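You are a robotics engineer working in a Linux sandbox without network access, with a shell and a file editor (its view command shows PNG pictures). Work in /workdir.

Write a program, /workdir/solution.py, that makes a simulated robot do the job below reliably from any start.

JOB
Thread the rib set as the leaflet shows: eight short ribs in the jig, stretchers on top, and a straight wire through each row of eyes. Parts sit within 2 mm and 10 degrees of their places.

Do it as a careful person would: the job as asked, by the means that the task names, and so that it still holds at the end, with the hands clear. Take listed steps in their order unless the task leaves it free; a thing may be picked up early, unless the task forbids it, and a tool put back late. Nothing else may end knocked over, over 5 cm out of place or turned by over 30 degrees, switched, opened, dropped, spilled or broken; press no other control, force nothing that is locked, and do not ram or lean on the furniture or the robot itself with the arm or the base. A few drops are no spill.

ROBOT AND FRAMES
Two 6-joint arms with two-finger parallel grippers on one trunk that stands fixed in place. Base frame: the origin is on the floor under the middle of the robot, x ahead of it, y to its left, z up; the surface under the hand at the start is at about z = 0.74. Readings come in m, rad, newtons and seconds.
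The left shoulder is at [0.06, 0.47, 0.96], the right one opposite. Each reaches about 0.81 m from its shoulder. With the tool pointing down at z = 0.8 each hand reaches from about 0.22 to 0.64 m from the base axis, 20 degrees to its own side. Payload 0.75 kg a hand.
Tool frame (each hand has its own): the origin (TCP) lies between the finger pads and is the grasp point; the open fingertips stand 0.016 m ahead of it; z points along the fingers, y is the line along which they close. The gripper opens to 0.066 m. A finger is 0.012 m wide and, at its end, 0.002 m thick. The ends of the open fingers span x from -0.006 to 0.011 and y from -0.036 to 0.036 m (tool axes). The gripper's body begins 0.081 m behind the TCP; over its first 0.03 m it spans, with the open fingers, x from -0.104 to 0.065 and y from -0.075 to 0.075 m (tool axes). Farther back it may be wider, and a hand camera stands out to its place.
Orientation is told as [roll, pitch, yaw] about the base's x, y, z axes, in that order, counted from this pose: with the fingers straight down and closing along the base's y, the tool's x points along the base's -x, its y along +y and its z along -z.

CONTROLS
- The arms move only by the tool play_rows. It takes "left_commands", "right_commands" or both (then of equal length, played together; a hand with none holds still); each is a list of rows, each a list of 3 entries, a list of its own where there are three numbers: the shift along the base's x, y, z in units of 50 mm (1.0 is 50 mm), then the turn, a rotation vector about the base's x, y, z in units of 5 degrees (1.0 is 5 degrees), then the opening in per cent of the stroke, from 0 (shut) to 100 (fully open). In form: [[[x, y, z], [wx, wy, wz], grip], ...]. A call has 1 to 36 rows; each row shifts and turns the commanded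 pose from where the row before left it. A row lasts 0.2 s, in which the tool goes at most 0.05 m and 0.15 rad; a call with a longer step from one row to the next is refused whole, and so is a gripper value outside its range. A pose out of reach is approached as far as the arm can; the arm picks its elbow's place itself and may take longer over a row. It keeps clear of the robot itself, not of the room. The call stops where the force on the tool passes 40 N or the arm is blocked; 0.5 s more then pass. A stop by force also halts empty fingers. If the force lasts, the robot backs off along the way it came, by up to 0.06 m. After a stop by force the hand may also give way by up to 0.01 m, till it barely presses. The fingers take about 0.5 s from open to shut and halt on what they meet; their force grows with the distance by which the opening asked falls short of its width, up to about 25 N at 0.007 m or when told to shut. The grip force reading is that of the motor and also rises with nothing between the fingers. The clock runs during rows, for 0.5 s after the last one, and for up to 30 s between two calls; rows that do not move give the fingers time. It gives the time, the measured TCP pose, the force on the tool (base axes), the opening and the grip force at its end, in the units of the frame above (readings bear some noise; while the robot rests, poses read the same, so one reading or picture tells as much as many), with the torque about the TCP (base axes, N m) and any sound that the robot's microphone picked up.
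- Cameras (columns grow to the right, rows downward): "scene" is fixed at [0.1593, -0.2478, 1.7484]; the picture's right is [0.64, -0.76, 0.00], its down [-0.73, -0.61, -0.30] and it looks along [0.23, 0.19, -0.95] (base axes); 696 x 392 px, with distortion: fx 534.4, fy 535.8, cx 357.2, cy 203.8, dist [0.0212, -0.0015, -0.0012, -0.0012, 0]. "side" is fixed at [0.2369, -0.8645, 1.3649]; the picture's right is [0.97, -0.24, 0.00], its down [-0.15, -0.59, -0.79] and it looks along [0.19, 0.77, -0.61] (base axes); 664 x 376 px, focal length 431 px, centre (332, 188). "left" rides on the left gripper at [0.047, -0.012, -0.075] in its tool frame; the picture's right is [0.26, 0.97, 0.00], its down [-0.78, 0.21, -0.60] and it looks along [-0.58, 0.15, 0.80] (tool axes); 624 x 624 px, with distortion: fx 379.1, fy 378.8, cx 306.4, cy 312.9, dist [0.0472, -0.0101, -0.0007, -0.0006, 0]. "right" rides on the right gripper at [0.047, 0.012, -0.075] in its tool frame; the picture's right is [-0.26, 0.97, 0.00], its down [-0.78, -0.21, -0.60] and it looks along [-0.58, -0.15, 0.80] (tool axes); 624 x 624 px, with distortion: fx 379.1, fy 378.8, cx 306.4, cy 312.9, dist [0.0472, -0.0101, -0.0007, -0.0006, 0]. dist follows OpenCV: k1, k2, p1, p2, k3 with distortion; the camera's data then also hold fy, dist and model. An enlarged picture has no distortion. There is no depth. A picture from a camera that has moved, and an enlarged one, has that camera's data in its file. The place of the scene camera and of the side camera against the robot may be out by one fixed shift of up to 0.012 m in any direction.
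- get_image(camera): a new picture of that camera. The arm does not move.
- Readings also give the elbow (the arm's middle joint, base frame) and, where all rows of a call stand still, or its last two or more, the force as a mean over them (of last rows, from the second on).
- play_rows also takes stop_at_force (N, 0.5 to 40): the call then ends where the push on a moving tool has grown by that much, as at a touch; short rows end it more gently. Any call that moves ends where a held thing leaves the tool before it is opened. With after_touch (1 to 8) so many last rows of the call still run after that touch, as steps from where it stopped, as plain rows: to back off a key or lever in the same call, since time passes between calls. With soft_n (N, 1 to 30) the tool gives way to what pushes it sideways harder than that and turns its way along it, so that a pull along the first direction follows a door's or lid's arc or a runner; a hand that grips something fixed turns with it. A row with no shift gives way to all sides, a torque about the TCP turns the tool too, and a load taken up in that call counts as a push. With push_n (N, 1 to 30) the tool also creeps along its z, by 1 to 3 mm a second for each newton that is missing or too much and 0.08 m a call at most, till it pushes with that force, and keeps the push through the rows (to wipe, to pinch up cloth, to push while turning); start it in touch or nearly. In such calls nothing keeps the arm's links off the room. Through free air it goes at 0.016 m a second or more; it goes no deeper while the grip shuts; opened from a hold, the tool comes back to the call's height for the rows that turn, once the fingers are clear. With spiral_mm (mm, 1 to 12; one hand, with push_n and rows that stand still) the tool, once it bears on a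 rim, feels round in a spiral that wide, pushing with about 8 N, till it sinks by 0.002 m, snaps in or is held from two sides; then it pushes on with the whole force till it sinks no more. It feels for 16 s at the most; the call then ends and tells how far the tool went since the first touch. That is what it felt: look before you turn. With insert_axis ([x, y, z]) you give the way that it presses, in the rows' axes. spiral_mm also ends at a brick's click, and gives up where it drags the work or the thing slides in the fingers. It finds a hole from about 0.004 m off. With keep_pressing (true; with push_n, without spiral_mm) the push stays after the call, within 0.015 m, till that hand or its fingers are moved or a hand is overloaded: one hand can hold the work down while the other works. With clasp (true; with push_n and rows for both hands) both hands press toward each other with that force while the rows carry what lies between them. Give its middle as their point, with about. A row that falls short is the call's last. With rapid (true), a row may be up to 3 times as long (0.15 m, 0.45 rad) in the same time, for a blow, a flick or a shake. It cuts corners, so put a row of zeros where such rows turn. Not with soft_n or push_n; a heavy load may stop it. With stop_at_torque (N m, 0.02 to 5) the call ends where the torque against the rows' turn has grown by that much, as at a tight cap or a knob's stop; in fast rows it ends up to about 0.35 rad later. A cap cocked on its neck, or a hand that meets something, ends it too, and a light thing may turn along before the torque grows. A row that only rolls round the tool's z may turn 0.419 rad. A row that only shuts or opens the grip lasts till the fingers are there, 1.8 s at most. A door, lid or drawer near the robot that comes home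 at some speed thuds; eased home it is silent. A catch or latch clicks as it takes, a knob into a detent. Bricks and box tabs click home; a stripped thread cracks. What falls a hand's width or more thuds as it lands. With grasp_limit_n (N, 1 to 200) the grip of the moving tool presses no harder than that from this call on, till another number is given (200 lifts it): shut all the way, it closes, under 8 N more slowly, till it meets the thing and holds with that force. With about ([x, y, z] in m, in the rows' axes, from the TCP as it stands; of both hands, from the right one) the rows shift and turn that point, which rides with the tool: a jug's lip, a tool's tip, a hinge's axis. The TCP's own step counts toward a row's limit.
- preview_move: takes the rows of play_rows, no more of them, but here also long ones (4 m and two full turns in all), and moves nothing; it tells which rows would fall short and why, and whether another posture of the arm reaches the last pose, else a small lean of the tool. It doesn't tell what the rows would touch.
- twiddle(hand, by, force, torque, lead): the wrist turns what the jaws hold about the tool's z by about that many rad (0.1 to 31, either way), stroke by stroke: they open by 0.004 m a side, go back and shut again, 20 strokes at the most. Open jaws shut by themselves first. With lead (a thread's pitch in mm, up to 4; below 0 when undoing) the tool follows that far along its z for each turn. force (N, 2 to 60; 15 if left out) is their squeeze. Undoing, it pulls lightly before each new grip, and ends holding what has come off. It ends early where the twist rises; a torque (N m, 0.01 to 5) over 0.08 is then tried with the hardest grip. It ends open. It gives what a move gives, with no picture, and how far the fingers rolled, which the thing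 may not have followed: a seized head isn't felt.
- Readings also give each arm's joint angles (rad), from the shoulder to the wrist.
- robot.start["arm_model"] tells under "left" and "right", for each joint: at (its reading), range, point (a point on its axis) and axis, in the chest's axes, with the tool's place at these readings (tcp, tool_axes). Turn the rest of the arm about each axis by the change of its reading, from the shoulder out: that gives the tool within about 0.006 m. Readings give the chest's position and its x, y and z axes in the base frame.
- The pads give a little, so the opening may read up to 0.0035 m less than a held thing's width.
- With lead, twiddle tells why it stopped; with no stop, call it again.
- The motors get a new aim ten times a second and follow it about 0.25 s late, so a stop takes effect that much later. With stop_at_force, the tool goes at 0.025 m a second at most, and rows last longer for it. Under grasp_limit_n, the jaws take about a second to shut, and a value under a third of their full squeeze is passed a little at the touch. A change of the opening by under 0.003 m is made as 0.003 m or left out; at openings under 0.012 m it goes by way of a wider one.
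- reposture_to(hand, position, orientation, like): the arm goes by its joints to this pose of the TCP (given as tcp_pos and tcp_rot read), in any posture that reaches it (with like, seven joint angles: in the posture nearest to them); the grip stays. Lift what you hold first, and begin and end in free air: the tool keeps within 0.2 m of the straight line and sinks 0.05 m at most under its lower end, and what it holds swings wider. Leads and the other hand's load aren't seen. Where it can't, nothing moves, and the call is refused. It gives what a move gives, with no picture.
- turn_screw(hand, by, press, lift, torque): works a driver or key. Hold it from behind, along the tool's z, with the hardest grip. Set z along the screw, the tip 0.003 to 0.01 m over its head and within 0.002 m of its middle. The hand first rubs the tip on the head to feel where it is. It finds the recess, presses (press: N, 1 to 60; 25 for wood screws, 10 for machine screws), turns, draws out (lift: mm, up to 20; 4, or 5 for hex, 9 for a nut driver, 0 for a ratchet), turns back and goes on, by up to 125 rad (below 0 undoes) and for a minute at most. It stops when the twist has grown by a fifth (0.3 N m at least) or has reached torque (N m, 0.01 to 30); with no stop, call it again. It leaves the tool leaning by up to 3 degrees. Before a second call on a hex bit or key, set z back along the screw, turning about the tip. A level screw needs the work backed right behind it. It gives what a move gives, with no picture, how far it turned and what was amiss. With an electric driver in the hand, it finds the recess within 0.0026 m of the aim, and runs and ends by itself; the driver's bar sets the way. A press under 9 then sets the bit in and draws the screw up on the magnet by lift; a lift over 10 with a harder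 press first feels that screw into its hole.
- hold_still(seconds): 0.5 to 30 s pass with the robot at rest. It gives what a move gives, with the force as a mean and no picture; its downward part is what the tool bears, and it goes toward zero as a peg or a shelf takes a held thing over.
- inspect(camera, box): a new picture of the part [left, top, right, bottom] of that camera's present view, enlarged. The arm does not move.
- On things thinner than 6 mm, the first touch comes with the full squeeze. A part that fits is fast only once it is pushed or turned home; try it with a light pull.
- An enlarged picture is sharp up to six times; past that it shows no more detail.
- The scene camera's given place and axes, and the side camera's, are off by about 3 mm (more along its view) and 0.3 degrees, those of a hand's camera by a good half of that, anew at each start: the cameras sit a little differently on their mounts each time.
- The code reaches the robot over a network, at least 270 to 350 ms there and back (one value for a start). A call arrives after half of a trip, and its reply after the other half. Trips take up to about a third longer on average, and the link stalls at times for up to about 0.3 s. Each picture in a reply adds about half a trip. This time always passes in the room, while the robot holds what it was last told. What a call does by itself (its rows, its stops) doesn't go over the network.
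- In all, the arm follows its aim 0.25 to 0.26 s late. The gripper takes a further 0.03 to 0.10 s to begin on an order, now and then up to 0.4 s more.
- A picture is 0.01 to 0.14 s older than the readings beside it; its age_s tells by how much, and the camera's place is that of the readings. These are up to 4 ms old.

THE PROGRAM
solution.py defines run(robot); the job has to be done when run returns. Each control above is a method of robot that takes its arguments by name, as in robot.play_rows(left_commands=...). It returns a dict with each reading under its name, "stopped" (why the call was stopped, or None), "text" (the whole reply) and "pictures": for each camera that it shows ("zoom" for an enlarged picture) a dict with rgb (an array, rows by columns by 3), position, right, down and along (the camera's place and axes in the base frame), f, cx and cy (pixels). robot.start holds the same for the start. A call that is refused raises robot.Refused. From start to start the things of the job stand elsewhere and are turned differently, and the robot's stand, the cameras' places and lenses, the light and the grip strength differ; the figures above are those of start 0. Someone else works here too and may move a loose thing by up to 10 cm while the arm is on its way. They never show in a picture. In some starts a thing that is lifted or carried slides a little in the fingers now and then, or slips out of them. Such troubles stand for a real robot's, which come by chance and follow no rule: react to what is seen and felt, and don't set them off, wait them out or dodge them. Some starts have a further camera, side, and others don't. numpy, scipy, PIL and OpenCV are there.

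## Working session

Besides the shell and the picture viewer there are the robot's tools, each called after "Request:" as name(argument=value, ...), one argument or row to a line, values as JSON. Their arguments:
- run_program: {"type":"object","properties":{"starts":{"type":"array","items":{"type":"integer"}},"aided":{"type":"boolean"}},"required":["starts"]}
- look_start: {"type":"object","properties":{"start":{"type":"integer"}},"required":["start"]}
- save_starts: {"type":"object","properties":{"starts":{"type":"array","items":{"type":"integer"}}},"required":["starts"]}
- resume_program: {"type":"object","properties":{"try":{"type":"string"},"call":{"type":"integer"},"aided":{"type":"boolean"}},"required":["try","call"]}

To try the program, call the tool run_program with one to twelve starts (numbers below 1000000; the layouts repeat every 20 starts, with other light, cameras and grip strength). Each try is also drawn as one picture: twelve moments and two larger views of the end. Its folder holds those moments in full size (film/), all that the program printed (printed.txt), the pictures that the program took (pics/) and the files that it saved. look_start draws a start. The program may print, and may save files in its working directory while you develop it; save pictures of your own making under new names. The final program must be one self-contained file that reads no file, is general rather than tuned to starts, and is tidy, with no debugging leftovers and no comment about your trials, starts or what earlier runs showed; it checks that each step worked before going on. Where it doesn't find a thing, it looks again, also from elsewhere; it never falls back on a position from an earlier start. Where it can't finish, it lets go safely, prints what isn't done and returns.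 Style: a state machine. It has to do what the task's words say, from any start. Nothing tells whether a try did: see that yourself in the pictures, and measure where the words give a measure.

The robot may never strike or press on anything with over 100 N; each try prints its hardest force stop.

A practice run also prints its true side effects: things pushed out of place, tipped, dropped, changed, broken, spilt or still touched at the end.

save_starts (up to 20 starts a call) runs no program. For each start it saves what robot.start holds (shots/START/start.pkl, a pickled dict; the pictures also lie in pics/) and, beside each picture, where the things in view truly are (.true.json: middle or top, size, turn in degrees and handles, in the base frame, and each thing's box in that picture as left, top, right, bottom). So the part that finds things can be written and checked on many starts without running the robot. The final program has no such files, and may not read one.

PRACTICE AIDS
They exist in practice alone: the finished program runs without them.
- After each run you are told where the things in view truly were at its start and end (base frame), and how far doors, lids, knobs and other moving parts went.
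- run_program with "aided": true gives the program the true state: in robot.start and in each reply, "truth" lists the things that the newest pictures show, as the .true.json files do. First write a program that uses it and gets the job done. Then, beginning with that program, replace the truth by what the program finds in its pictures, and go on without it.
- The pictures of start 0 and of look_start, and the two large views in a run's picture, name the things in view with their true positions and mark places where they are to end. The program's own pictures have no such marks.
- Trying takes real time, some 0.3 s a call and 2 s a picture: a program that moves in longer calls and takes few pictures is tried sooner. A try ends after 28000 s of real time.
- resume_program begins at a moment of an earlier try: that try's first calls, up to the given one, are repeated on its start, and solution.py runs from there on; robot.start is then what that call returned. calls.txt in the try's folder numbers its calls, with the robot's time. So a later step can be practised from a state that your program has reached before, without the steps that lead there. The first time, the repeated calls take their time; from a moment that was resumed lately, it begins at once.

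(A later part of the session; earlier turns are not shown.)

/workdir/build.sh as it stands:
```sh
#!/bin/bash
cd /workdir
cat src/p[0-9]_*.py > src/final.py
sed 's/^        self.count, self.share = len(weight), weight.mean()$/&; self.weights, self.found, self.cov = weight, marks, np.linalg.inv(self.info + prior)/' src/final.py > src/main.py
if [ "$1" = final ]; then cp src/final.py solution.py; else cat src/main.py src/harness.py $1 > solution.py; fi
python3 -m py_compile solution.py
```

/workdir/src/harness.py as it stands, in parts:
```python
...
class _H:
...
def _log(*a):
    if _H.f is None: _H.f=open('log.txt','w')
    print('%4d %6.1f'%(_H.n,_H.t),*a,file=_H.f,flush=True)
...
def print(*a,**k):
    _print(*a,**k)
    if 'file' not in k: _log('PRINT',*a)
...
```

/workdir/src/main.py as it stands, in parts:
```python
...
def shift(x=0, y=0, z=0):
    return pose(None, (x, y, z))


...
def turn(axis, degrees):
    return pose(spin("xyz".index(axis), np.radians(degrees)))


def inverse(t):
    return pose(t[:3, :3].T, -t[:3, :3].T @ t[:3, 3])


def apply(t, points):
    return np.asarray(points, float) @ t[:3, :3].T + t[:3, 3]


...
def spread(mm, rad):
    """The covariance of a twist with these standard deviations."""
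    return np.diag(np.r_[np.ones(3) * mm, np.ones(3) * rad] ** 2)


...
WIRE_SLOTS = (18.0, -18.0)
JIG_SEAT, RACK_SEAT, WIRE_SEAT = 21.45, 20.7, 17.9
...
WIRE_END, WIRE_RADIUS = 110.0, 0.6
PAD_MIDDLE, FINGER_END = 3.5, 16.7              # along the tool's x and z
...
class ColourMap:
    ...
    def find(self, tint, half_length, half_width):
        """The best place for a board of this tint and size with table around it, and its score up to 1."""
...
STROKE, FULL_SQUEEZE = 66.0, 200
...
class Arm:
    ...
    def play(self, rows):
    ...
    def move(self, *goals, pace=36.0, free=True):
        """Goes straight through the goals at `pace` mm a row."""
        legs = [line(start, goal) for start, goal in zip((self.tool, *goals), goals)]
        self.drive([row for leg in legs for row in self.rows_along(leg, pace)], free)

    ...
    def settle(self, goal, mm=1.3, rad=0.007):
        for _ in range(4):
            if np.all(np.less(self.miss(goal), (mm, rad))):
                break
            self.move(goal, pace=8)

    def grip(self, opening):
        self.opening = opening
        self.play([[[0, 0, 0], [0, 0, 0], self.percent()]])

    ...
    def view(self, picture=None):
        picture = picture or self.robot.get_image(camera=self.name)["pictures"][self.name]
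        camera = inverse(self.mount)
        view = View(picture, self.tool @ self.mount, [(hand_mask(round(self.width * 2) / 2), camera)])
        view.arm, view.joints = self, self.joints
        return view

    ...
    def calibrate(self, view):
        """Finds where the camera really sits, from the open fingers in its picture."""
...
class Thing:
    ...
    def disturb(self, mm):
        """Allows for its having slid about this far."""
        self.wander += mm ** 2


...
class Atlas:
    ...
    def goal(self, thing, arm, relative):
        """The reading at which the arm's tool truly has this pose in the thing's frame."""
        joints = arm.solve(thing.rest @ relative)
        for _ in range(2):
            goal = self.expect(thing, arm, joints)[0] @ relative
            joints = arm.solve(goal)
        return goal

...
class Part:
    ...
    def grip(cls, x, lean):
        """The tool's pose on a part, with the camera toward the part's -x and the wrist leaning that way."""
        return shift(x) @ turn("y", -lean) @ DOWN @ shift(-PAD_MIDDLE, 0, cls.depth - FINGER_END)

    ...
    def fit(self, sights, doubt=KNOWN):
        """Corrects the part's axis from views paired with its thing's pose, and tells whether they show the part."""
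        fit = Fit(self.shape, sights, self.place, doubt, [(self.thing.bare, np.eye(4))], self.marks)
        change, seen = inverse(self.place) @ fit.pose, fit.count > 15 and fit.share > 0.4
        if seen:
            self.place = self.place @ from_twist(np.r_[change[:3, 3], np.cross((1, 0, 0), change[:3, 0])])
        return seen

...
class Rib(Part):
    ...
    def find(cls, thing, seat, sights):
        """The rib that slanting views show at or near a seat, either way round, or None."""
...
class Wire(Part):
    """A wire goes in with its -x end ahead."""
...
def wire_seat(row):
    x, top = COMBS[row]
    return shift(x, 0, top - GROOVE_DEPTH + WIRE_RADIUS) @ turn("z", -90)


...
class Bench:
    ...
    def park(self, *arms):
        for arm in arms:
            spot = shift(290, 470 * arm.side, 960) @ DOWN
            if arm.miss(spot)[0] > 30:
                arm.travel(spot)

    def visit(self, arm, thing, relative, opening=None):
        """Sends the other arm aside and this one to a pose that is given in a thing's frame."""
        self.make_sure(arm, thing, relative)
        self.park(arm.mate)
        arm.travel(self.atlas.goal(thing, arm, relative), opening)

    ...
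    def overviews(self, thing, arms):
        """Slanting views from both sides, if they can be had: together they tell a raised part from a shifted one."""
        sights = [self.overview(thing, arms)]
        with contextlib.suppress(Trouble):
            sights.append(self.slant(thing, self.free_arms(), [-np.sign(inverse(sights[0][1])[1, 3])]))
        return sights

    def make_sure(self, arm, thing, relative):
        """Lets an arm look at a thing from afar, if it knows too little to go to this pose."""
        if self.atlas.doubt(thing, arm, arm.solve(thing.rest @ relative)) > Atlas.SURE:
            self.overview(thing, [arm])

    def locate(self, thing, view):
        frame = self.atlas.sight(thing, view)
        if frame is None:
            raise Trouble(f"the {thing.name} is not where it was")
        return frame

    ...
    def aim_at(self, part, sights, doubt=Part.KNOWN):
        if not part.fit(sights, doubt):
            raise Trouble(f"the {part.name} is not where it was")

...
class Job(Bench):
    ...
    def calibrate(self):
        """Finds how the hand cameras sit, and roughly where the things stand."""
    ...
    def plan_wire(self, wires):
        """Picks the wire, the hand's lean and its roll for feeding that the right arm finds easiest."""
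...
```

View /workdir/tmp/m.png

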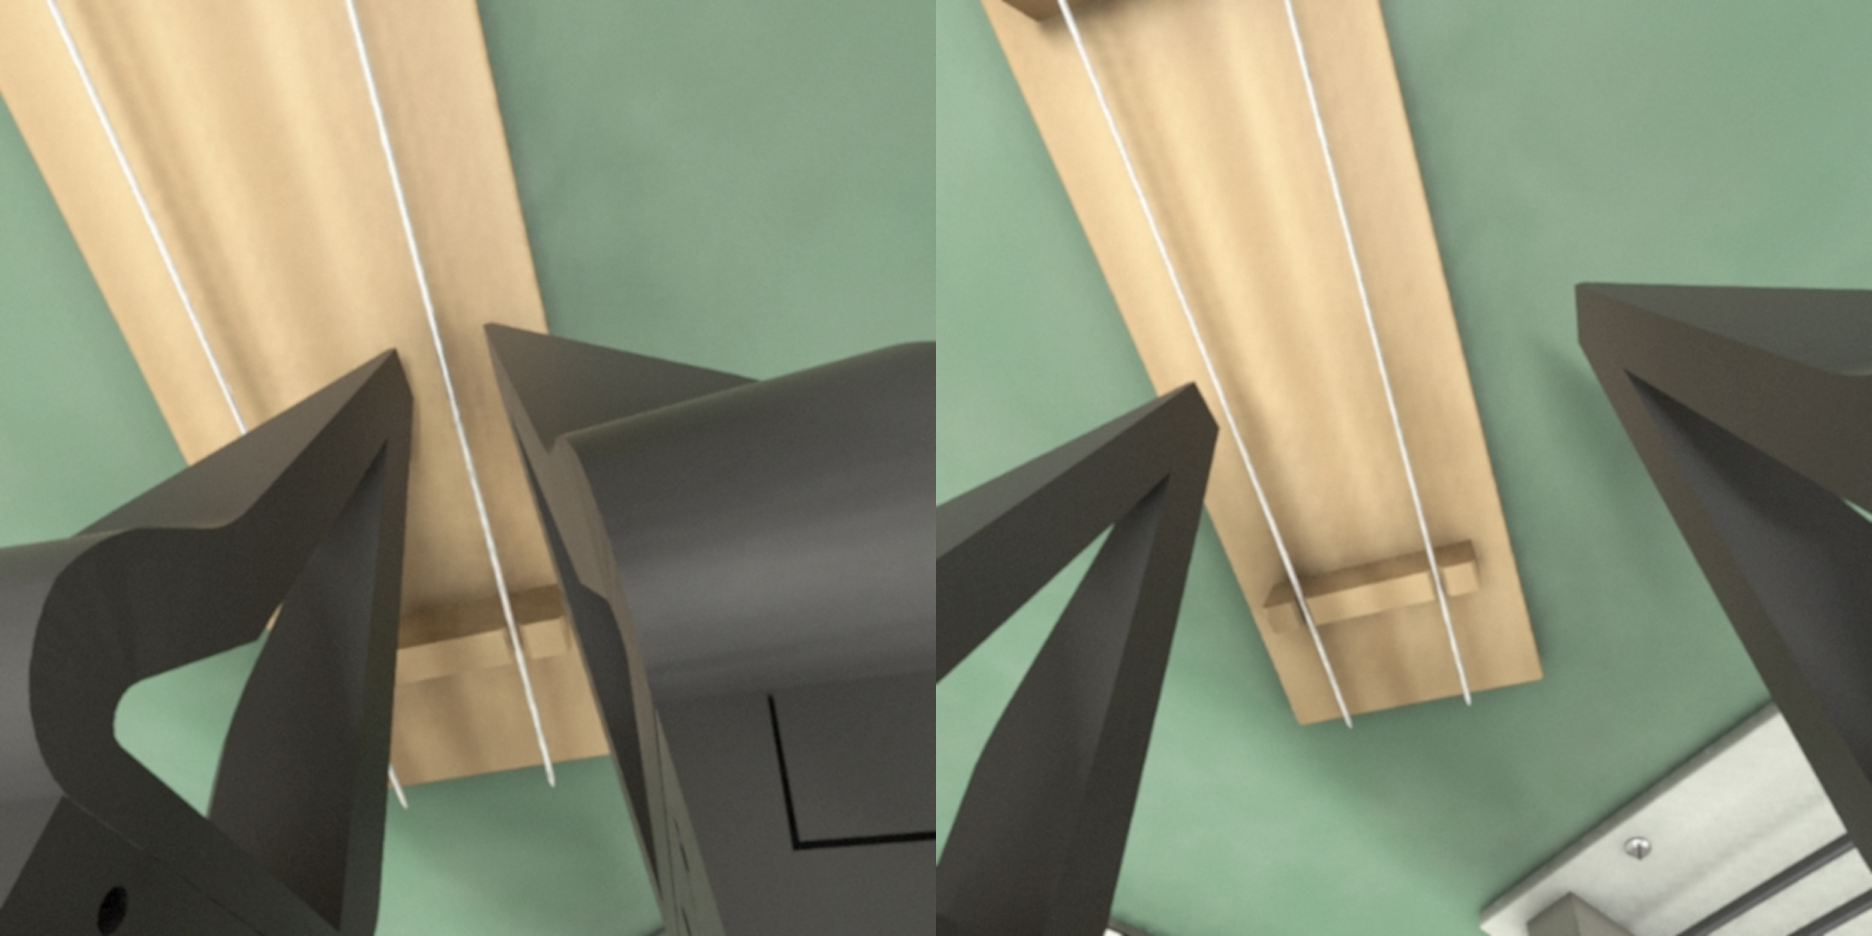

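```bash
cd /workdir && cat > solution.py <<'E'
import numpy as np
def show(tag, r):
    out = [tag.ljust(10), np.round(np.array(r["right_tcp_pos"]) * 1000), "yaw %.1f" % np.degrees(r["right_tcp_rot"][2]), r.get("stopped") or ""]
    for t in r.get("truth") or []:
        if "wire" in t["name"]:
            out += ["|", [round(v * 1000) for v in t["centre"]], t["yaw"], t["tilt"], [round(v * 1000) for v in t["foot_top_z"]]]
    print(*out)

def run(robot):
    def go(tag, d, g=0, n=3, lim=10, w=(0, 0, 0)):
        r = robot.play_rows(right_commands=[[(np.array(d) / 50 / n).tolist(), (np.array(w) / 5 / n).tolist(), g]] * n, grasp_limit_n=lim)
        show(tag, r)
    u = np.array([np.cos(np.radians(54)), np.sin(np.radians(54)), 0])
    robot.get_image(camera="right")
    go("still", (0, 0, 0))
    for k in range(3):
        go("twist+", (0, 0, 0), w=(0, 0, 3))
    for k in range(6):
        go("twist-", (0, 0, 0), w=(0, 0, -3))
    for k in range(3):
        go("twist+", (0, 0, 0), w=(0, 0, 3))
    for k in range(5):
        go("along+", 10 * u)
    go("lift", (0, 0, 22))
    robot.get_image(camera="right")
E
```

```text
(no output)
```

Request:
resume_program(
  try="018_start1012",
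  call=243,
  aided=true,
)

```text
start 1012: the program ran to its end; ended at 671 s after 21 calls; force stops 0; side effects: set lace1 is still touched; picture: runs/022_start1012/film.png
truly, at the start (base frame, m): threading jig middle [0.41, -0.115, 0.756], turned -90.0 degrees; short black rib middle [0.411, 0.232, 0.764], turned -88.0 degrees; short black rib middle [0.411, 0.208, 0.764], turned -88.0 degrees; short black rib middle [0.419, 0.184, 0.764], turned 92.0 degrees; short black rib middle [0.413, 0.16, 0.764], turned -88.0 degrees; short black rib middle [0.413, 0.136, 0.764], turned -88.0 degrees; short black rib middle [0.421, 0.112, 0.764], turned 92.0 degrees; short black rib middle [0.415, 0.088, 0.764], turned -88.0 degrees; short black rib middle [0.416, 0.064, 0.764], turned -88.0 degrees; straight wire middle [0.455, -0.405, 0.759], turned -126.0 degrees; straight wire middle [0.426, -0.384, 0.759], turned -126.0 degrees; long rib holder middle [0.417, 0.148, 0.754], turned -88.0 degrees; wire holder middle [0.441, -0.394, 0.75], turned -126.0 degrees; red cloth middle [0.743, 0.295, 0.761], its own corners [[0.692, 0.401, 0.755], [0.747, 0.332, 0.741], [0.676, 0.147, 0.741], [0.78, 0.347, 0.741]], 27% lying open
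truly, at the end (base frame, m): threading jig middle [0.41, -0.115, 0.756], turned -90.0 degrees; short black rib middle [0.407, -0.147, 0.765], turned -90.0 degrees; short black rib middle [0.407, -0.103, 0.765], turned -90.0 degrees; short black rib middle [0.407, -0.082, 0.765], turned -90.0 degrees; short black rib middle [0.407, -0.038, 0.765], turned -90.0 degrees; short black rib middle [0.407, -0.06, 0.765], turned -90.0 degrees; short black rib middle [0.407, -0.169, 0.765], turned -90.0 degrees; short black rib middle [0.406, -0.191, 0.765], turned -90.0 degrees; short black rib middle [0.407, -0.126, 0.765], turned -90.0 degrees; straight wire middle [0.479, -0.372, 0.762], turned -126.0 degrees; straight wire middle [0.449, -0.35, 0.769], turned -127.0 degrees; wire holder middle [0.464, -0.36, 0.758], turned -126.0 degrees; rib set leaflet middle [0.74, -0.157, 0.873], turned -82.0 degrees; white tray middle [0.745, -0.565, 0.755], turned -90.0 degrees; long rib holder middle [0.416, 0.147, 0.754], turned -88.0 degrees
122.0 23 [758, 759] | [427, -386, 758] -123.0 22 [757, 759] | [444, -396, 750] -122.0 0 [740, 761]
twist-     [ 441. -366.  770.] yaw 62.9  | [460, -404, 759] -118.0 23 [758, 759] | [427, -386, 758] -120.0 23 [757, 759] | [444, -396, 750] -118.0 0 [740, 761]
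twist-     [ 438. -366.  769.] yaw 60.1  | [456, -405, 759] -121.0 23 [758, 759] | [424, -385, 758] -122.0 28 [757, 760] | [441, -395, 750] -121.0 0 [740, 761]
twist-     [ 438. -365.  769.] yaw 57.3  | [454, -405, 759] -123.0 23 [758, 759] | [423, -385, 758] -125.0 28 [757, 760] | [439, -395, 750] -123.0 0 [740, 761]
twist-     [ 438. -366.  769.] yaw 54.3  | [452, -406, 759] -126.0 23 [758, 759] | [422, -384, 758] -128.0 28 [757, 760] | [438, -395, 750] -126.0 0 [740, 761]
twist-     [ 438. -366.  769.] yaw 51.3  | [450, -406, 759] -129.0 23 [758, 759] | [421, -383, 758] -131.0 28 [757, 760] | [436, -395, 750] -129.0 0 [740, 761]
twist-     [ 438. -366.  769.] yaw 47.9  | [447, -408, 759] -133.0 23 [758, 759] | [420, -382, 758] -135.0 28 [757, 760] | [434, -395, 751] -133.0 0 [740, 761]
twist+     [ 440. -367.  769.] yaw 49.4  | [450, -408, 759] -132.0 23 [758, 759] | [422, -383, 758] -134.0 28 [757, 759] | [436, -396, 750] -132.0 0 [740, 761]
twist+     [ 442. -367.  768.] yaw 52.0  | [452, -409, 759] -131.0 23 [758, 759] | [423, -384, 758] -133.0 22 [757, 759] | [438, -397, 750] -131.0 0 [740, 761]
twist+     [ 442. -367.  768.] yaw 54.7  | [452, -409, 759] -131.0 23 [758, 759] | [424, -385, 758] -133.0 22 [757, 759] | [439, -397, 750] -131.0 0 [740, 761]
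along+     [ 445. -362.  769.] yaw 55.5  | [459, -403, 759] -126.0 23 [758, 759] | [428, -381, 758] -127.0 18 [757, 760] | [444, -392, 751] -126.0 0 [740, 761]
along+     [ 451. -354.  769.] yaw 55.7  | [465, -395, 759] -126.0 23 [758, 759] | [434, -373, 758] -127.0 19 [757, 759] | [451, -385, 750] -126.0 0 [740, 761]
along+     [ 458. -347.  768.] yaw 55.9  | [472, -388, 759] -126.0 23 [758, 759] | [441, -366, 758] -127.0 19 [757, 759] | [457, -377, 750] -125.0 0 [740, 761]
along+     [ 464. -338.  768.] yaw 56.0  | [478, -379, 759] -125.0 23 [758, 759] | [447, -357, 758] -127.0 19 [757, 759] | [463, -369, 750] -125.0 0 [740, 761]
along+     [ 469. -331.  768.] yaw 55.9  | [483, -372, 759] -125.0 23 [758, 759] | [452, -350, 758] -127.0 19 [757, 759] | [469, -362, 750] -125.0 0 [740, 761]
lift       [ 466. -331.  779.] yaw 55.6  | [480, -372, 762] -126.0 12 [761, 763] | [449, -350, 769] -127.0 29 [768, 770] | [464, -360, 758] -126.0 11 [740, 775]
```

```bash
cd /workdir && cat > solution.py <<'E'
import numpy as np
def run(robot):
    last = [robot.start["time"]]
    def go(gs, lim, d=(0, 0, 0)):
        r = robot.play_rows(right_commands=[[list(d), [0, 0, 0], g] for g in gs], grasp_limit_n=lim)
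        out = "%s: w %.1f ff %.1f dt %.1f" % (gs[-1], r["right_gripper_width"] * 1000, r["right_finger_force"], r["time"] - last[0])
        last[0] = r["time"]
        return out
    go([23], 200); go([23] * 3, 200, (0, 0, 0.4))
    for lim in (200, 3, 1):
        for g in (0, 1, 1.5, 2, 2.5, 3, 4, 5, 7):
            a = go([g], lim); b = go([0], lim); c = go([23], lim)
            print("lim", lim, a, "|", b, "|", c)
        a = go(list(np.round(np.linspace(21, 0, 22), 1)), lim); c = go([23], lim)
        print("ramp", lim, a)
        a = go(list(np.round(np.linspace(21, 2, 20), 1)), lim); c = go([23], lim)
        print("ramp", lim, a)
E
```

```text
(no output)
```

Request:
resume_program(
  try="018_start1012",
  call=243,
  aided=true,
)

```text
start 1012: the program ran to its end; ended at 798 s after 95 calls; force stops 0; side effects: none; picture: runs/023_start1012/film.png
truly, at the start (base frame, m): threading jig middle [0.41, -0.115, 0.756], turned -90.0 degrees; short black rib middle [0.411, 0.232, 0.764], turned -88.0 degrees; short black rib middle [0.411, 0.208, 0.764], turned -88.0 degrees; short black rib middle [0.419, 0.184, 0.764], turned 92.0 degrees; short black rib middle [0.413, 0.16, 0.764], turned -88.0 degrees; short black rib middle [0.413, 0.136, 0.764], turned -88.0 degrees; short black rib middle [0.421, 0.112, 0.764], turned 92.0 degrees; short black rib middle [0.415, 0.088, 0.764], turned -88.0 degrees; short black rib middle [0.416, 0.064, 0.764], turned -88.0 degrees; straight wire middle [0.455, -0.405, 0.759], turned -126.0 degrees; straight wire middle [0.426, -0.384, 0.759], turned -126.0 degrees; long rib holder middle [0.417, 0.148, 0.754], turned -88.0 degrees; wire holder middle [0.441, -0.394, 0.75], turned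 -126.0 degrees; red cloth middle [0.743, 0.295, 0.761], its own corners [[0.692, 0.401, 0.755], [0.747, 0.332, 0.741], [0.676, 0.147, 0.741], [0.78, 0.347, 0.741]], 27% lying open
truly, at the end (base frame, m): threading jig middle [0.41, -0.115, 0.756], turned -90.0 degrees; short black rib middle [0.407, -0.147, 0.765], turned -90.0 degrees; short black rib middle [0.407, -0.103, 0.765], turned -90.0 degrees; short black rib middle [0.407, -0.082, 0.765], turned -90.0 degrees; short black rib middle [0.407, -0.038, 0.765], turned -90.0 degrees; short black rib middle [0.407, -0.06, 0.765], turned -90.0 degrees; short black rib middle [0.407, -0.169, 0.765], turned -90.0 degrees; short black rib middle [0.406, -0.191, 0.765], turned -90.0 degrees; short black rib middle [0.407, -0.126, 0.765], turned -90.0 degrees; straight wire middle [0.456, -0.405, 0.759], turned -125.0 degrees; straight wire middle [0.425, -0.383, 0.758], turned -127.0 degrees; wire holder middle [0.442, -0.395, 0.75], turned -125.0 degrees; rib set leaflet middle [0.74, -0.157, 0.873], turned -82.0 degrees; white tray middle [0.745, -0.565, 0.755], turned -90.0 degrees; long rib holder middle [0.416, 0.147, 0.754], turned -88.0 degrees
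lim 200 0: w 0.0 ff 24.7 dt 1.3 | 0: w 0.0 ff 24.4 dt 1.0 | 23: w 15.0 ff 0.1 dt 1.2
lim 200 1: w 0.0 ff 25.5 dt 1.3 | 0: w 0.0 ff 25.7 dt 1.0 | 23: w 15.0 ff 0.1 dt 1.3
lim 200 1.5: w 0.0 ff 25.9 dt 1.3 | 0: w 0.0 ff 25.8 dt 1.0 | 23: w 15.0 ff 0.1 dt 1.2
lim 200 2: w 2.1 ff 0.0 dt 1.3 | 0: w 0.0 ff 25.6 dt 1.6 | 23: w 15.0 ff 0.0 dt 1.2
lim 200 2.5: w 2.1 ff 0.2 dt 1.3 | 0: w 0.0 ff 25.8 dt 1.6 | 23: w 15.0 ff 0.0 dt 1.2
lim 200 3: w 2.1 ff 0.1 dt 1.2 | 0: w 0.0 ff 25.4 dt 1.6 | 23: w 15.0 ff 0.1 dt 1.2
lim 200 4: w 2.1 ff 0.1 dt 1.3 | 0: w 0.0 ff 26.0 dt 1.0 | 23: w 15.0 ff 0.1 dt 1.2
lim 200 5: w 3.9 ff 0.2 dt 1.3 | 0: w 0.0 ff 25.2 dt 1.0 | 23: w 15.0 ff 0.2 dt 1.3
lim 200 7: w 3.9 ff 0.0 dt 1.2 | 0: w 0.0 ff 26.2 dt 1.1 | 23: w 15.0 ff 0.0 dt 1.2
ramp 200 0.0: w 0.0 ff 25.8 dt 6.4
ramp 200 2.0: w 2.7 ff 0.1 dt 5.6
lim 3 0: w 0.0 ff 25.8 dt 1.6 | 0: w 0.0 ff 25.8 dt 1.0 | 23: w 15.0 ff 0.1 dt 1.3
lim 3 1: w 0.0 ff 0.0 dt 1.6 | 0: w 0.0 ff 0.1 dt 1.1 | 23: w 15.0 ff 0.0 dt 1.3
lim 3 1.5: w 0.9 ff 0.0 dt 1.4 | 0: w 0.9 ff 0.0 dt 1.0 | 23: w 15.0 ff 0.0 dt 1.3
lim 3 2: w 0.0 ff 0.0 dt 1.4 | 0: w 0.0 ff 0.1 dt 1.0 | 23: w 15.0 ff 0.1 dt 1.3
lim 3 2.5: w 2.1 ff 0.0 dt 2.0 | 0: w 0.0 ff 25.8 dt 1.0 | 23: w 15.0 ff 0.0 dt 1.2
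lim 3 3: w 2.7 ff 0.2 dt 2.0 | 0: w 0.0 ff 26.1 dt 1.6 | 23: w 15.0 ff 0.0 dt 1.3
lim 3 4: w 2.1 ff 0.0 dt 2.1 | 0: w 0.0 ff 25.7 dt 1.1 | 23: w 15.0 ff 0.2 dt 1.2
lim 3 5: w 3.9 ff 0.2 dt 2.0 | 0: w 0.0 ff 19.2 dt 1.0 | 23: w 15.0 ff 0.1 dt 1.5
lim 3 7: w 3.9 ff 0.0 dt 1.7 | 0: w 0.0 ff 18.9 dt 1.1 | 23: w 15.0 ff 0.1 dt 1.3
ramp 3 0.0: w 0.0 ff 25.4 dt 6.1
ramp 3 2.0: w 2.1 ff 0.0 dt 5.4
lim 1 0: w 0.0 ff 6.4 dt 1.7 | 0: w 0.0 ff 6.5 dt 1.0 | 23: w 15.0 ff 0.1 dt 1.3
lim 1 1: w 0.0 ff 6.7 dt 1.7 | 0: w 0.0 ff 6.2 dt 1.0 | 23: w 15.0 ff 0.0 dt 1.3
lim 1 1.5: w 0.0 ff 6.0 dt 1.7 | 0: w 0.0 ff 7.0 dt 1.0 | 23: w 15.0 ff 0.1 dt 1.3
lim 1 2: w 2.1 ff 0.0 dt 2.2 | 0: w 0.0 ff 26.0 dt 1.5 | 23: w 15.0 ff 0.0 dt 1.3
lim 1 2.5: w 2.1 ff 0.1 dt 2.2 | 0: w 0.0 ff 25.6 dt 1.0 | 23: w 15.0 ff 0.0 dt 1.2
lim 1 3: w 2.1 ff 0.0 dt 1.9 | 0: w 0.0 ff 26.1 dt 1.1 | 23: w 15.0 ff 0.0 dt 1.3
lim 1 4: w 2.1 ff 0.0 dt 1.9 | 0: w 0.0 ff 25.4 dt 1.1 | 23: w 15.0 ff 0.0 dt 1.2
lim 1 5: w 3.9 ff 0.1 dt 1.9 | 0: w 0.0 ff 19.0 dt 1.1 | 23: w 15.0 ff 0.1 dt 1.3
lim 1 7: w 3.9 ff 0.0 dt 1.9 | 0: w 0.0 ff 19.2 dt 1.1 | 23: w 15.0 ff 0.0 dt 1.3
ramp 1 0.0: w 0.0 ff 25.9 dt 6.2
ramp 1 2.0: w 2.1 ff 0.0 dt 5.8
```

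```bash
cd /workdir && cat > tmp/exp5.py <<'E'

class Exp(Job):
    def close(s,m):
        a=s.right; a.squeeze=3
        if m==0: a.grip(0)
        if m==1: a.squeeze=1; a.grip(0)
        if m==2: a.grip(2.0); a.grip(0)
        if m==3:
            a.opening=0; a.play([[[0,0,0],[0,0,0],float(g)] for g in np.round(np.linspace(21,0,22),1)])
        if m==4: a.grip(0.66)
        if m==5: a.squeeze=200; a.grip(0)
        r=_H.calls[-1][2]
        return r['right_gripper_width']*1e3,r['right_finger_force']
    def look(s,wire):
        a,t=s.right,s.wire_rack
        t.disturb(3); v=a.view(); f=s.locate(t,v)
        ok=wire.fit([(v,f)],spread((1,1,0.5),(0.06,0.003,0.015)))
        return inverse(f)@inverse(a.mount),ok
    def run(s):
        _H.overlays=False
        rng=np.random.default_rng(int(abs(s.robot.start['left_tcp_pos'][0])*1e4))
        s.calibrate(); a,t=s.right,s.wire_rack; s.row=0; n=0; dead=[]
        s.make_sure(a,s.jig,wire_seat(0)@Wire.grip(WIRE_END,0))
        for k in range(5):
          try:
            sights=s.overviews(t,[a]); wires=[]
            for y in WIRE_SLOTS:
                w=Wire.find(t,shift(0,y,WIRE_SEAT),sights)
                if w and y not in dead: wires+=[w,Wire(t,w.place@turn('z',180))]
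            if not wires: break
            s.plan_wire(wires); w=s.part; grip=Wire.grip(Wire.HOLD,s.lean); slot=18*np.sign(w.place[1,3])
            s.visit(a,t,w.place@grip@shift(z=-55),STROKE); v=a.view(); s.aim_at(w,[(v,s.locate(t,v))]); a.grip(15)
            g=s.atlas.goal(t,a,w.place@grip); a.move(g@shift(z=-14),g,pace=14)
            s.look(w)
            while n<72:
                n+=1; m=int(rng.integers(6))
                dy,dyaw=rng.normal(0,0.9),rng.normal(0,1.0)
                dy=float(np.clip(dy-0.0,-2.5,2.5))
                g=s.atlas.goal(t,a,w.place@shift(Wire.HOLD,dy)@turn('z',dyaw)@shift(-Wire.HOLD)@grip)
                a.move(g,pace=8); a.settle(g,1.5,0.012)
                h0,ok=s.look(w); tool0=a.tool; rel=inverse(w.place)@h0
                ey=apply(rel,(PAD_MIDDLE,0,FINGER_END-4)); eyaw=np.degrees(np.arctan2(-rel[1,0],-rel[0,0]))
                wd,ff=s.close(m); a.squeeze=200; a.grip(15)
                h1,ok=s.look(w)
                kick=inverse(tool0@inverse(h0))@(a.tool@inverse(h1))
                ends=apply(kick,[(-70,0,0),(70,0,0)])[:,1]
                off=apply(w.place,[(-70,0,0),(70,0,0)])-(0,slot,WIRE_SEAT)
                T=_H.calls[-1][2].get('truth') or []
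                low=min([x['foot_top_z'][0] for x in T if x['name']=='straight wire']+[1])*1e3
                _log('CYCLE m',m,'err %.2f %.2f %.2f'%(ey[1],eyaw,ey[2]),'w %.1f ff %.1f'%(wd,ff),'kick %.2f %.2f'%tuple(ends),'off %.2f %.2f'%tuple(off[:,1]),'low %.0f'%low,ok)
                if np.abs(off[:,1]).max()>1.4 or low<757.5:
                    a.squeeze=3; a.grip(0); p=a.tool; a.move(shift(z=10)@p,pace=8)
                    T=_H.calls[-1][2].get('truth') or []; H=[x for x in T if x['name']=='wire holder']
                    stuck=bool(H and H[0]['tilt']>2)
                    _log('SUSPECT m',m,'stuck',stuck); a.move(p,pace=4); a.squeeze=200; a.grip(15)
                    if stuck: dead.append(slot)
                    break
            a.move(a.tool@shift(z=-40),pace=14); t.disturb(10)
            if n>=72: break
          except Trouble as e:
            _log('TROUBLE',e); a.squeeze=200; a.grip(15); a.move(a.tool@shift(z=-40),pace=14); t.disturb(10)
        s.park(a)
def _main(robot): Exp(robot).run()
E
./build.sh tmp/exp5.py
```

```text
(no output)
```

Request:
run_program(
  starts=[12,2,3,4,5,6,10,13],
  aided=true,
)

```text
start 12: the program ran to its end; ended at 356 s after 222 calls; force stops 0; side effects: none; picture: runs/024_start12/film.png
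truly, at the start (base frame, m): threading jig middle [0.41, -0.115, 0.756], turned -90.0 degrees; short black rib middle [0.411, 0.232, 0.764], turned -88.0 degrees; short black rib middle [0.411, 0.208, 0.764], turned -88.0 degrees; short black rib middle [0.419, 0.184, 0.764], turned 92.0 degrees; short black rib middle [0.413, 0.16, 0.764], turned -88.0 degrees; short black rib middle [0.414, 0.136, 0.764], turned -88.0 degrees; short black rib middle [0.421, 0.112, 0.764], turned 92.0 degrees; short black rib middle [0.415, 0.088, 0.764], turned -88.0 degrees; short black rib middle [0.416, 0.064, 0.764], turned -88.0 degrees; straight wire middle [0.455, -0.405, 0.759], turned -126.0 degrees; straight wire middle [0.426, -0.384, 0.759], turned -126.0 degrees; long rib holder middle [0.417, 0.148, 0.754], turned -88.0 degrees; wire holder middle [0.441, -0.394, 0.75], turned -126.0 degrees
truly, at the end (base frame, m): threading jig middle [0.41, -0.115, 0.756], turned -90.0 degrees; short black rib middle [0.411, 0.232, 0.764], turned -88.0 degrees; short black rib middle [0.411, 0.208, 0.764], turned -88.0 degrees; short black rib middle [0.419, 0.184, 0.764], turned 92.0 degrees; short black rib middle [0.413, 0.16, 0.764], turned -88.0 degrees; short black rib middle [0.414, 0.136, 0.764], turned -88.0 degrees; short black rib middle [0.421, 0.112, 0.764], turned 92.0 degrees; short black rib middle [0.415, 0.088, 0.764], turned -88.0 degrees; short black rib middle [0.416, 0.064, 0.764], turned -88.0 degrees; straight wire middle [0.454, -0.401, 0.759], turned -124.0 degrees; straight wire middle [0.428, -0.379, 0.758], turned -122.0 degrees; wire holder middle [0.439, -0.391, 0.75], turned -124.0 degrees; long rib holder middle [0.417, 0.148, 0.754],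 turned -88.0 degrees
calls 222 time 355.9 real 484

start 2: the program ran to its end; ended at 295 s after 176 calls; force stops 0; side effects: none; picture: runs/024_start2/film.png
truly, at the start (base frame, m): threading jig middle [0.51, 0.035, 0.756], turned -90.0 degrees; short black rib middle [0.506, 0.379, 0.764], turned -90.0 degrees; short black rib middle [0.506, 0.355, 0.764], turned -90.0 degrees; short black rib middle [0.513, 0.331, 0.764], turned 90.0 degrees; short black rib middle [0.506, 0.307, 0.764], turned -90.0 degrees; short black rib middle [0.506, 0.283, 0.764], turned -90.0 degrees; short black rib middle [0.513, 0.259, 0.764], turned 90.0 degrees; short black rib middle [0.507, 0.235, 0.764], turned -90.0 degrees; short black rib middle [0.507, 0.211, 0.764], turned -90.0 degrees; straight wire middle [0.566, -0.255, 0.759], turned -72.0 degrees; straight wire middle [0.532, -0.267, 0.759], turned -72.0 degrees; long rib holder middle [0.51, 0.295, 0.754], turned -90.0 degrees; wire holder middle [0.549, -0.261, 0.75], turned -72.0 degrees
truly, at the end (base frame, m): threading jig middle [0.51, 0.035, 0.756], turned -90.0 degrees; short black rib middle [0.506, 0.379, 0.764], turned -90.0 degrees; short black rib middle [0.506, 0.355, 0.764], turned -90.0 degrees; short black rib middle [0.513, 0.331, 0.764], turned 90.0 degrees; short black rib middle [0.506, 0.307, 0.764], turned -90.0 degrees; short black rib middle [0.506, 0.283, 0.764], turned -90.0 degrees; short black rib middle [0.513, 0.259, 0.764], turned 90.0 degrees; short black rib middle [0.507, 0.235, 0.764], turned -90.0 degrees; short black rib middle [0.507, 0.211, 0.764], turned -90.0 degrees; straight wire middle [0.557, -0.259, 0.758], turned -79.0 degrees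; straight wire middle [0.523, -0.268, 0.758], turned -79.0 degrees; long rib holder middle [0.51, 0.295, 0.754], turned -90.0 degrees; wire holder middle [0.539, -0.263, 0.75], turned -78.0 degrees; red rosette middle [0.535, -0.775, 0.76], turned -90.0 degrees
calls 176 time 294.4 real 406

start 3: the program ran to its end; ended at 301 s after 193 calls; force stops 0; side effects: none; picture: runs/024_start3/film.png
truly, at the start (base frame, m): threading jig middle [0.41, 0.035, 0.756], turned -90.0 degrees; short black rib middle [0.407, 0.379, 0.764], turned -90.0 degrees; short black rib middle [0.407, 0.355, 0.764], turned -90.0 degrees; short black rib middle [0.413, 0.331, 0.764], turned 90.0 degrees; short black rib middle [0.407, 0.307, 0.764], turned -90.0 degrees; short black rib middle [0.407, 0.283, 0.764], turned -90.0 degrees; short black rib middle [0.413, 0.259, 0.764], turned 90.0 degrees; short black rib middle [0.407, 0.235, 0.764], turned -90.0 degrees; short black rib middle [0.407, 0.211, 0.764], turned -90.0 degrees; straight wire middle [0.423, -0.251, 0.759], turned -114.0 degrees; straight wire middle [0.39, -0.237, 0.759], turned -114.0 degrees; long rib holder middle [0.41, 0.295, 0.754], turned -90.0 degrees; wire holder middle [0.407, -0.244, 0.75], turned -114.0 degrees
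truly, at the end (base frame, m): threading jig middle [0.41, 0.035, 0.756], turned -90.0 degrees; short black rib middle [0.407, 0.379, 0.764], turned -90.0 degrees; short black rib middle [0.407, 0.355, 0.764], turned -90.0 degrees; short black rib middle [0.413, 0.331, 0.764], turned 90.0 degrees; short black rib middle [0.407, 0.307, 0.764], turned -90.0 degrees; short black rib middle [0.407, 0.283, 0.764], turned -90.0 degrees; short black rib middle [0.413, 0.259, 0.764], turned 90.0 degrees; short black rib middle [0.407, 0.235, 0.764], turned -90.0 degrees; short black rib middle [0.407, 0.211, 0.764], turned -90.0 degrees; straight wire middle [0.419, -0.249, 0.759], turned -109.0 degrees; straight wire middle [0.391, -0.241, 0.758], turned -104.0 degrees; long rib holder middle [0.41, 0.295, 0.754], turned -90.0 degrees; wire holder middle [0.402, -0.243, 0.75], turned -109.0 degrees; short shaft middle [0.565, -0.775, 0.836], turned -90.0 degrees; peg board middle [0.5, -0.805, 0.759], turned -90.0 degrees
calls 193 time 300.4 real 404

start 4: the program ran to its end; ended at 548 s after 403 calls; force stops 0; side effects: none; picture: runs/024_start4/film.png
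truly, at the start (base frame, m): threading jig middle [0.41, -0.065, 0.756], turned -90.0 degrees; short black rib middle [0.407, 0.279, 0.764], turned -90.0 degrees; short black rib middle [0.407, 0.255, 0.764], turned -90.0 degrees; short black rib middle [0.413, 0.231, 0.764], turned 90.0 degrees; short black rib middle [0.407, 0.207, 0.764], turned -90.0 degrees; short black rib middle [0.407, 0.183, 0.764], turned -90.0 degrees; short black rib middle [0.413, 0.159, 0.764], turned 90.0 degrees; short black rib middle [0.407, 0.135, 0.764], turned -90.0 degrees; short black rib middle [0.407, 0.111, 0.764], turned -90.0 degrees; straight wire middle [0.425, -0.336, 0.759], turned -96.0 degrees; straight wire middle [0.389, -0.332, 0.759], turned -96.0 degrees; long rib holder middle [0.41, 0.195, 0.754], turned -90.0 degrees; wire holder middle [0.407, -0.334, 0.75], turned -96.0 degrees
truly, at the end (base frame, m): threading jig middle [0.41, -0.065, 0.756], turned -90.0 degrees; short black rib middle [0.407, 0.279, 0.764], turned -90.0 degrees; short black rib middle [0.407, 0.255, 0.764], turned -90.0 degrees; short black rib middle [0.413, 0.231, 0.764], turned 90.0 degrees; short black rib middle [0.407, 0.207, 0.764], turned -90.0 degrees; short black rib middle [0.407, 0.183, 0.764], turned -90.0 degrees; short black rib middle [0.413, 0.159, 0.764], turned 90.0 degrees; short black rib middle [0.407, 0.135, 0.764], turned -90.0 degrees; short black rib middle [0.407, 0.111, 0.764], turned -90.0 degrees; straight wire middle [0.416, -0.332, 0.759], turned -93.0 degrees; straight wire middle [0.38, -0.331, 0.759], turned -94.0 degrees; wire holder middle [0.398, -0.331, 0.75], turned -93.0 degrees; long rib holder middle [0.41, 0.195, 0.754], turned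 -90.0 degrees
calls 403 time 548.2 real 721

start 5: the program ran to its end; ended at 516 s after 390 calls; force stops 0; side effects: none; picture: runs/024_start5/film.png
truly, at the start (base frame, m): threading jig middle [0.46, 0.035, 0.756], turned -90.0 degrees; short black rib middle [0.455, 0.377, 0.764], turned -88.0 degrees; short black rib middle [0.456, 0.353, 0.764], turned -88.0 degrees; short black rib middle [0.463, 0.33, 0.764], turned 92.0 degrees; short black rib middle [0.457, 0.305, 0.764], turned -88.0 degrees; short black rib middle [0.458, 0.281, 0.764], turned -88.0 degrees; short black rib middle [0.465, 0.258, 0.764], turned 92.0 degrees; short black rib middle [0.459, 0.233, 0.764], turned -88.0 degrees; short black rib middle [0.46, 0.209, 0.764], turned -88.0 degrees; straight wire middle [0.466, -0.232, 0.759], turned -76.0 degrees; straight wire middle [0.431, -0.241, 0.759], turned -76.0 degrees; long rib holder middle [0.461, 0.293, 0.754], turned -88.0 degrees; wire holder middle [0.448, -0.236, 0.75], turned -76.0 degrees
truly, at the end (base frame, m): threading jig middle [0.46, 0.035, 0.756], turned -90.0 degrees; short black rib middle [0.455, 0.377, 0.764], turned -88.0 degrees; short black rib middle [0.456, 0.353, 0.764], turned -88.0 degrees; short black rib middle [0.463, 0.33, 0.764], turned 92.0 degrees; short black rib middle [0.457, 0.305, 0.764], turned -88.0 degrees; short black rib middle [0.458, 0.281, 0.764], turned -88.0 degrees; short black rib middle [0.465, 0.258, 0.764], turned 92.0 degrees; short black rib middle [0.459, 0.233, 0.764], turned -88.0 degrees; short black rib middle [0.46, 0.209, 0.764], turned -88.0 degrees; straight wire middle [0.477, -0.231, 0.759], turned -80.0 degrees; straight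 wire middle [0.441, -0.235, 0.759], turned -80.0 degrees; long rib holder middle [0.461, 0.293, 0.754], turned -88.0 degrees; wire holder middle [0.459, -0.232, 0.75], turned -80.0 degrees
calls 390 time 515.4 real 697

start 6: the program ran to its end; ended at 256 s after 135 calls; force stops 0; side effects: none; picture: runs/024_start6/film.png
truly, at the start (base frame, m): threading jig middle [0.46, -0.115, 0.756], turned -90.0 degrees; short black rib middle [0.457, 0.229, 0.764], turned -90.0 degrees; short black rib middle [0.457, 0.205, 0.764], turned -90.0 degrees; short black rib middle [0.463, 0.181, 0.764], turned 90.0 degrees; short black rib middle [0.457, 0.157, 0.764], turned -90.0 degrees; short black rib middle [0.457, 0.133, 0.764], turned -90.0 degrees; short black rib middle [0.463, 0.109, 0.764], turned 90.0 degrees; short black rib middle [0.457, 0.085, 0.764], turned -90.0 degrees; short black rib middle [0.457, 0.061, 0.764], turned -90.0 degrees; straight wire middle [0.457, -0.377, 0.759], turned -92.0 degrees; straight wire middle [0.421, -0.376, 0.759], turned -92.0 degrees; long rib holder middle [0.46, 0.145, 0.754], turned -90.0 degrees; wire holder middle [0.439, -0.377, 0.75], turned -92.0 degrees; rib set leaflet middle [0.78, -0.097, 0.873], turned -92.0 degrees
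truly, at the end (base frame, m): threading jig middle [0.46, -0.115, 0.756], turned -90.0 degrees; short black rib middle [0.457, 0.229, 0.764], turned -90.0 degrees; short black rib middle [0.457, 0.205, 0.764], turned -90.0 degrees; short black rib middle [0.463, 0.181, 0.764], turned 90.0 degrees; short black rib middle [0.457, 0.157, 0.764], turned -90.0 degrees; short black rib middle [0.457, 0.133, 0.764], turned -90.0 degrees; short black rib middle [0.463, 0.109, 0.764], turned 90.0 degrees; short black rib middle [0.457, 0.085, 0.764], turned -90.0 degrees; short black rib middle [0.457, 0.061, 0.764], turned -90.0 degrees; straight wire middle [0.453, -0.378, 0.759], turned -93.0 degrees; straight wire middle [0.425, -0.375, 0.758], turned -87.0 degrees; wire holder middle [0.435, -0.377, 0.75], turned -93.0 degrees; long rib holder middle [0.46, 0.145, 0.754], turned -90.0 degrees
calls 135 time 255.7 real 337

start 10: the program ran to its end; ended at 397 s after 299 calls; force stops 0; side effects: none; picture: runs/024_start10/film.png
truly, at the start (base frame, m): threading jig middle [0.46, -0.015, 0.756], turned -90.0 degrees; short black rib middle [0.456, 0.329, 0.764], turned -90.0 degrees; short black rib middle [0.456, 0.305, 0.764], turned -90.0 degrees; short black rib middle [0.463, 0.281, 0.764], turned 90.0 degrees; short black rib middle [0.456, 0.257, 0.764], turned -90.0 degrees; short black rib middle [0.457, 0.233, 0.764], turned -90.0 degrees; short black rib middle [0.463, 0.209, 0.764], turned 90.0 degrees; short black rib middle [0.457, 0.185, 0.764], turned -90.0 degrees; short black rib middle [0.457, 0.161, 0.764], turned -90.0 degrees; straight wire middle [0.487, -0.334, 0.759], turned -111.0 degrees; straight wire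 middle [0.453, -0.321, 0.759], turned -111.0 degrees; long rib holder middle [0.46, 0.245, 0.754], turned -90.0 degrees; wire holder middle [0.47, -0.328, 0.75], turned -111.0 degrees
truly, at the end (base frame, m): threading jig middle [0.46, -0.015, 0.756], turned -90.0 degrees; short black rib middle [0.456, 0.329, 0.764], turned -90.0 degrees; short black rib middle [0.456, 0.305, 0.764], turned -90.0 degrees; short black rib middle [0.463, 0.281, 0.764], turned 90.0 degrees; short black rib middle [0.456, 0.257, 0.764], turned -90.0 degrees; short black rib middle [0.457, 0.233, 0.764], turned -90.0 degrees; short black rib middle [0.463, 0.209, 0.764], turned 90.0 degrees; short black rib middle [0.457, 0.185, 0.764], turned -90.0 degrees; short black rib middle [0.457, 0.161, 0.764], turned -90.0 degrees; straight wire middle [0.493, -0.336, 0.758], turned -107.0 degrees; straight wire middle [0.455, -0.327, 0.759], turned -109.0 degrees; wire holder middle [0.474, -0.329, 0.75], turned -109.0 degrees; long rib holder middle [0.46, 0.245, 0.754], turned -90.0 degrees
calls 299 time 397.3 real 562

start 13: the program ran to its end; ended at 203 s after 99 calls; force stops 0; side effects: none; picture: runs/024_start13/film.png
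truly, at the start (base frame, m): threading jig middle [0.41, -0.015, 0.756], turned -90.0 degrees; short black rib middle [0.408, 0.325, 0.764], turned -86.0 degrees; short black rib middle [0.409, 0.301, 0.764], turned -86.0 degrees; short black rib middle [0.417, 0.277, 0.764], turned 94.0 degrees; short black rib middle [0.412, 0.253, 0.764], turned -86.0 degrees; short black rib middle [0.414, 0.229, 0.764], turned -86.0 degrees; short black rib middle [0.422, 0.205, 0.764], turned 94.0 degrees; short black rib middle [0.417, 0.181, 0.764], turned -86.0 degrees; short black rib middle [0.418, 0.157, 0.764], turned -86.0 degrees; straight wire middle [0.426, -0.289, 0.759], turned -80.0 degrees; straight wire middle [0.391, -0.295, 0.759], turned -80.0 degrees; long rib holder middle [0.416, 0.241, 0.754], turned -86.0 degrees; wire holder middle [0.409, -0.292, 0.75], turned -80.0 degrees; rib set leaflet middle [0.731, -0.082, 0.873], turned -96.0 degrees
truly, at the end (base frame, m): threading jig middle [0.41, -0.015, 0.756], turned -90.0 degrees; short black rib middle [0.408, 0.325, 0.764], turned -86.0 degrees; short black rib middle [0.409, 0.301, 0.764], turned -86.0 degrees; short black rib middle [0.417, 0.277, 0.764], turned 94.0 degrees; short black rib middle [0.412, 0.253, 0.764], turned -86.0 degrees; short black rib middle [0.414, 0.229, 0.764], turned -86.0 degrees; short black rib middle [0.422, 0.205, 0.764], turned 94.0 degrees; short black rib middle [0.417, 0.181, 0.764], turned -86.0 degrees; short black rib middle [0.418, 0.157, 0.764], turned -86.0 degrees; straight wire middle [0.421, -0.29, 0.758], turned -84.0 degrees; straight wire middle [0.381, -0.297, 0.759], turned -81.0 degrees; wire holder middle [0.399, -0.293, 0.75], turned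 -81.0 degrees; long rib holder middle [0.416, 0.241, 0.754], turned -86.0 degrees; red rosette middle [0.435, -0.825, 0.76], turned -90.0 degrees
calls 99 time 203.2 real 287
```

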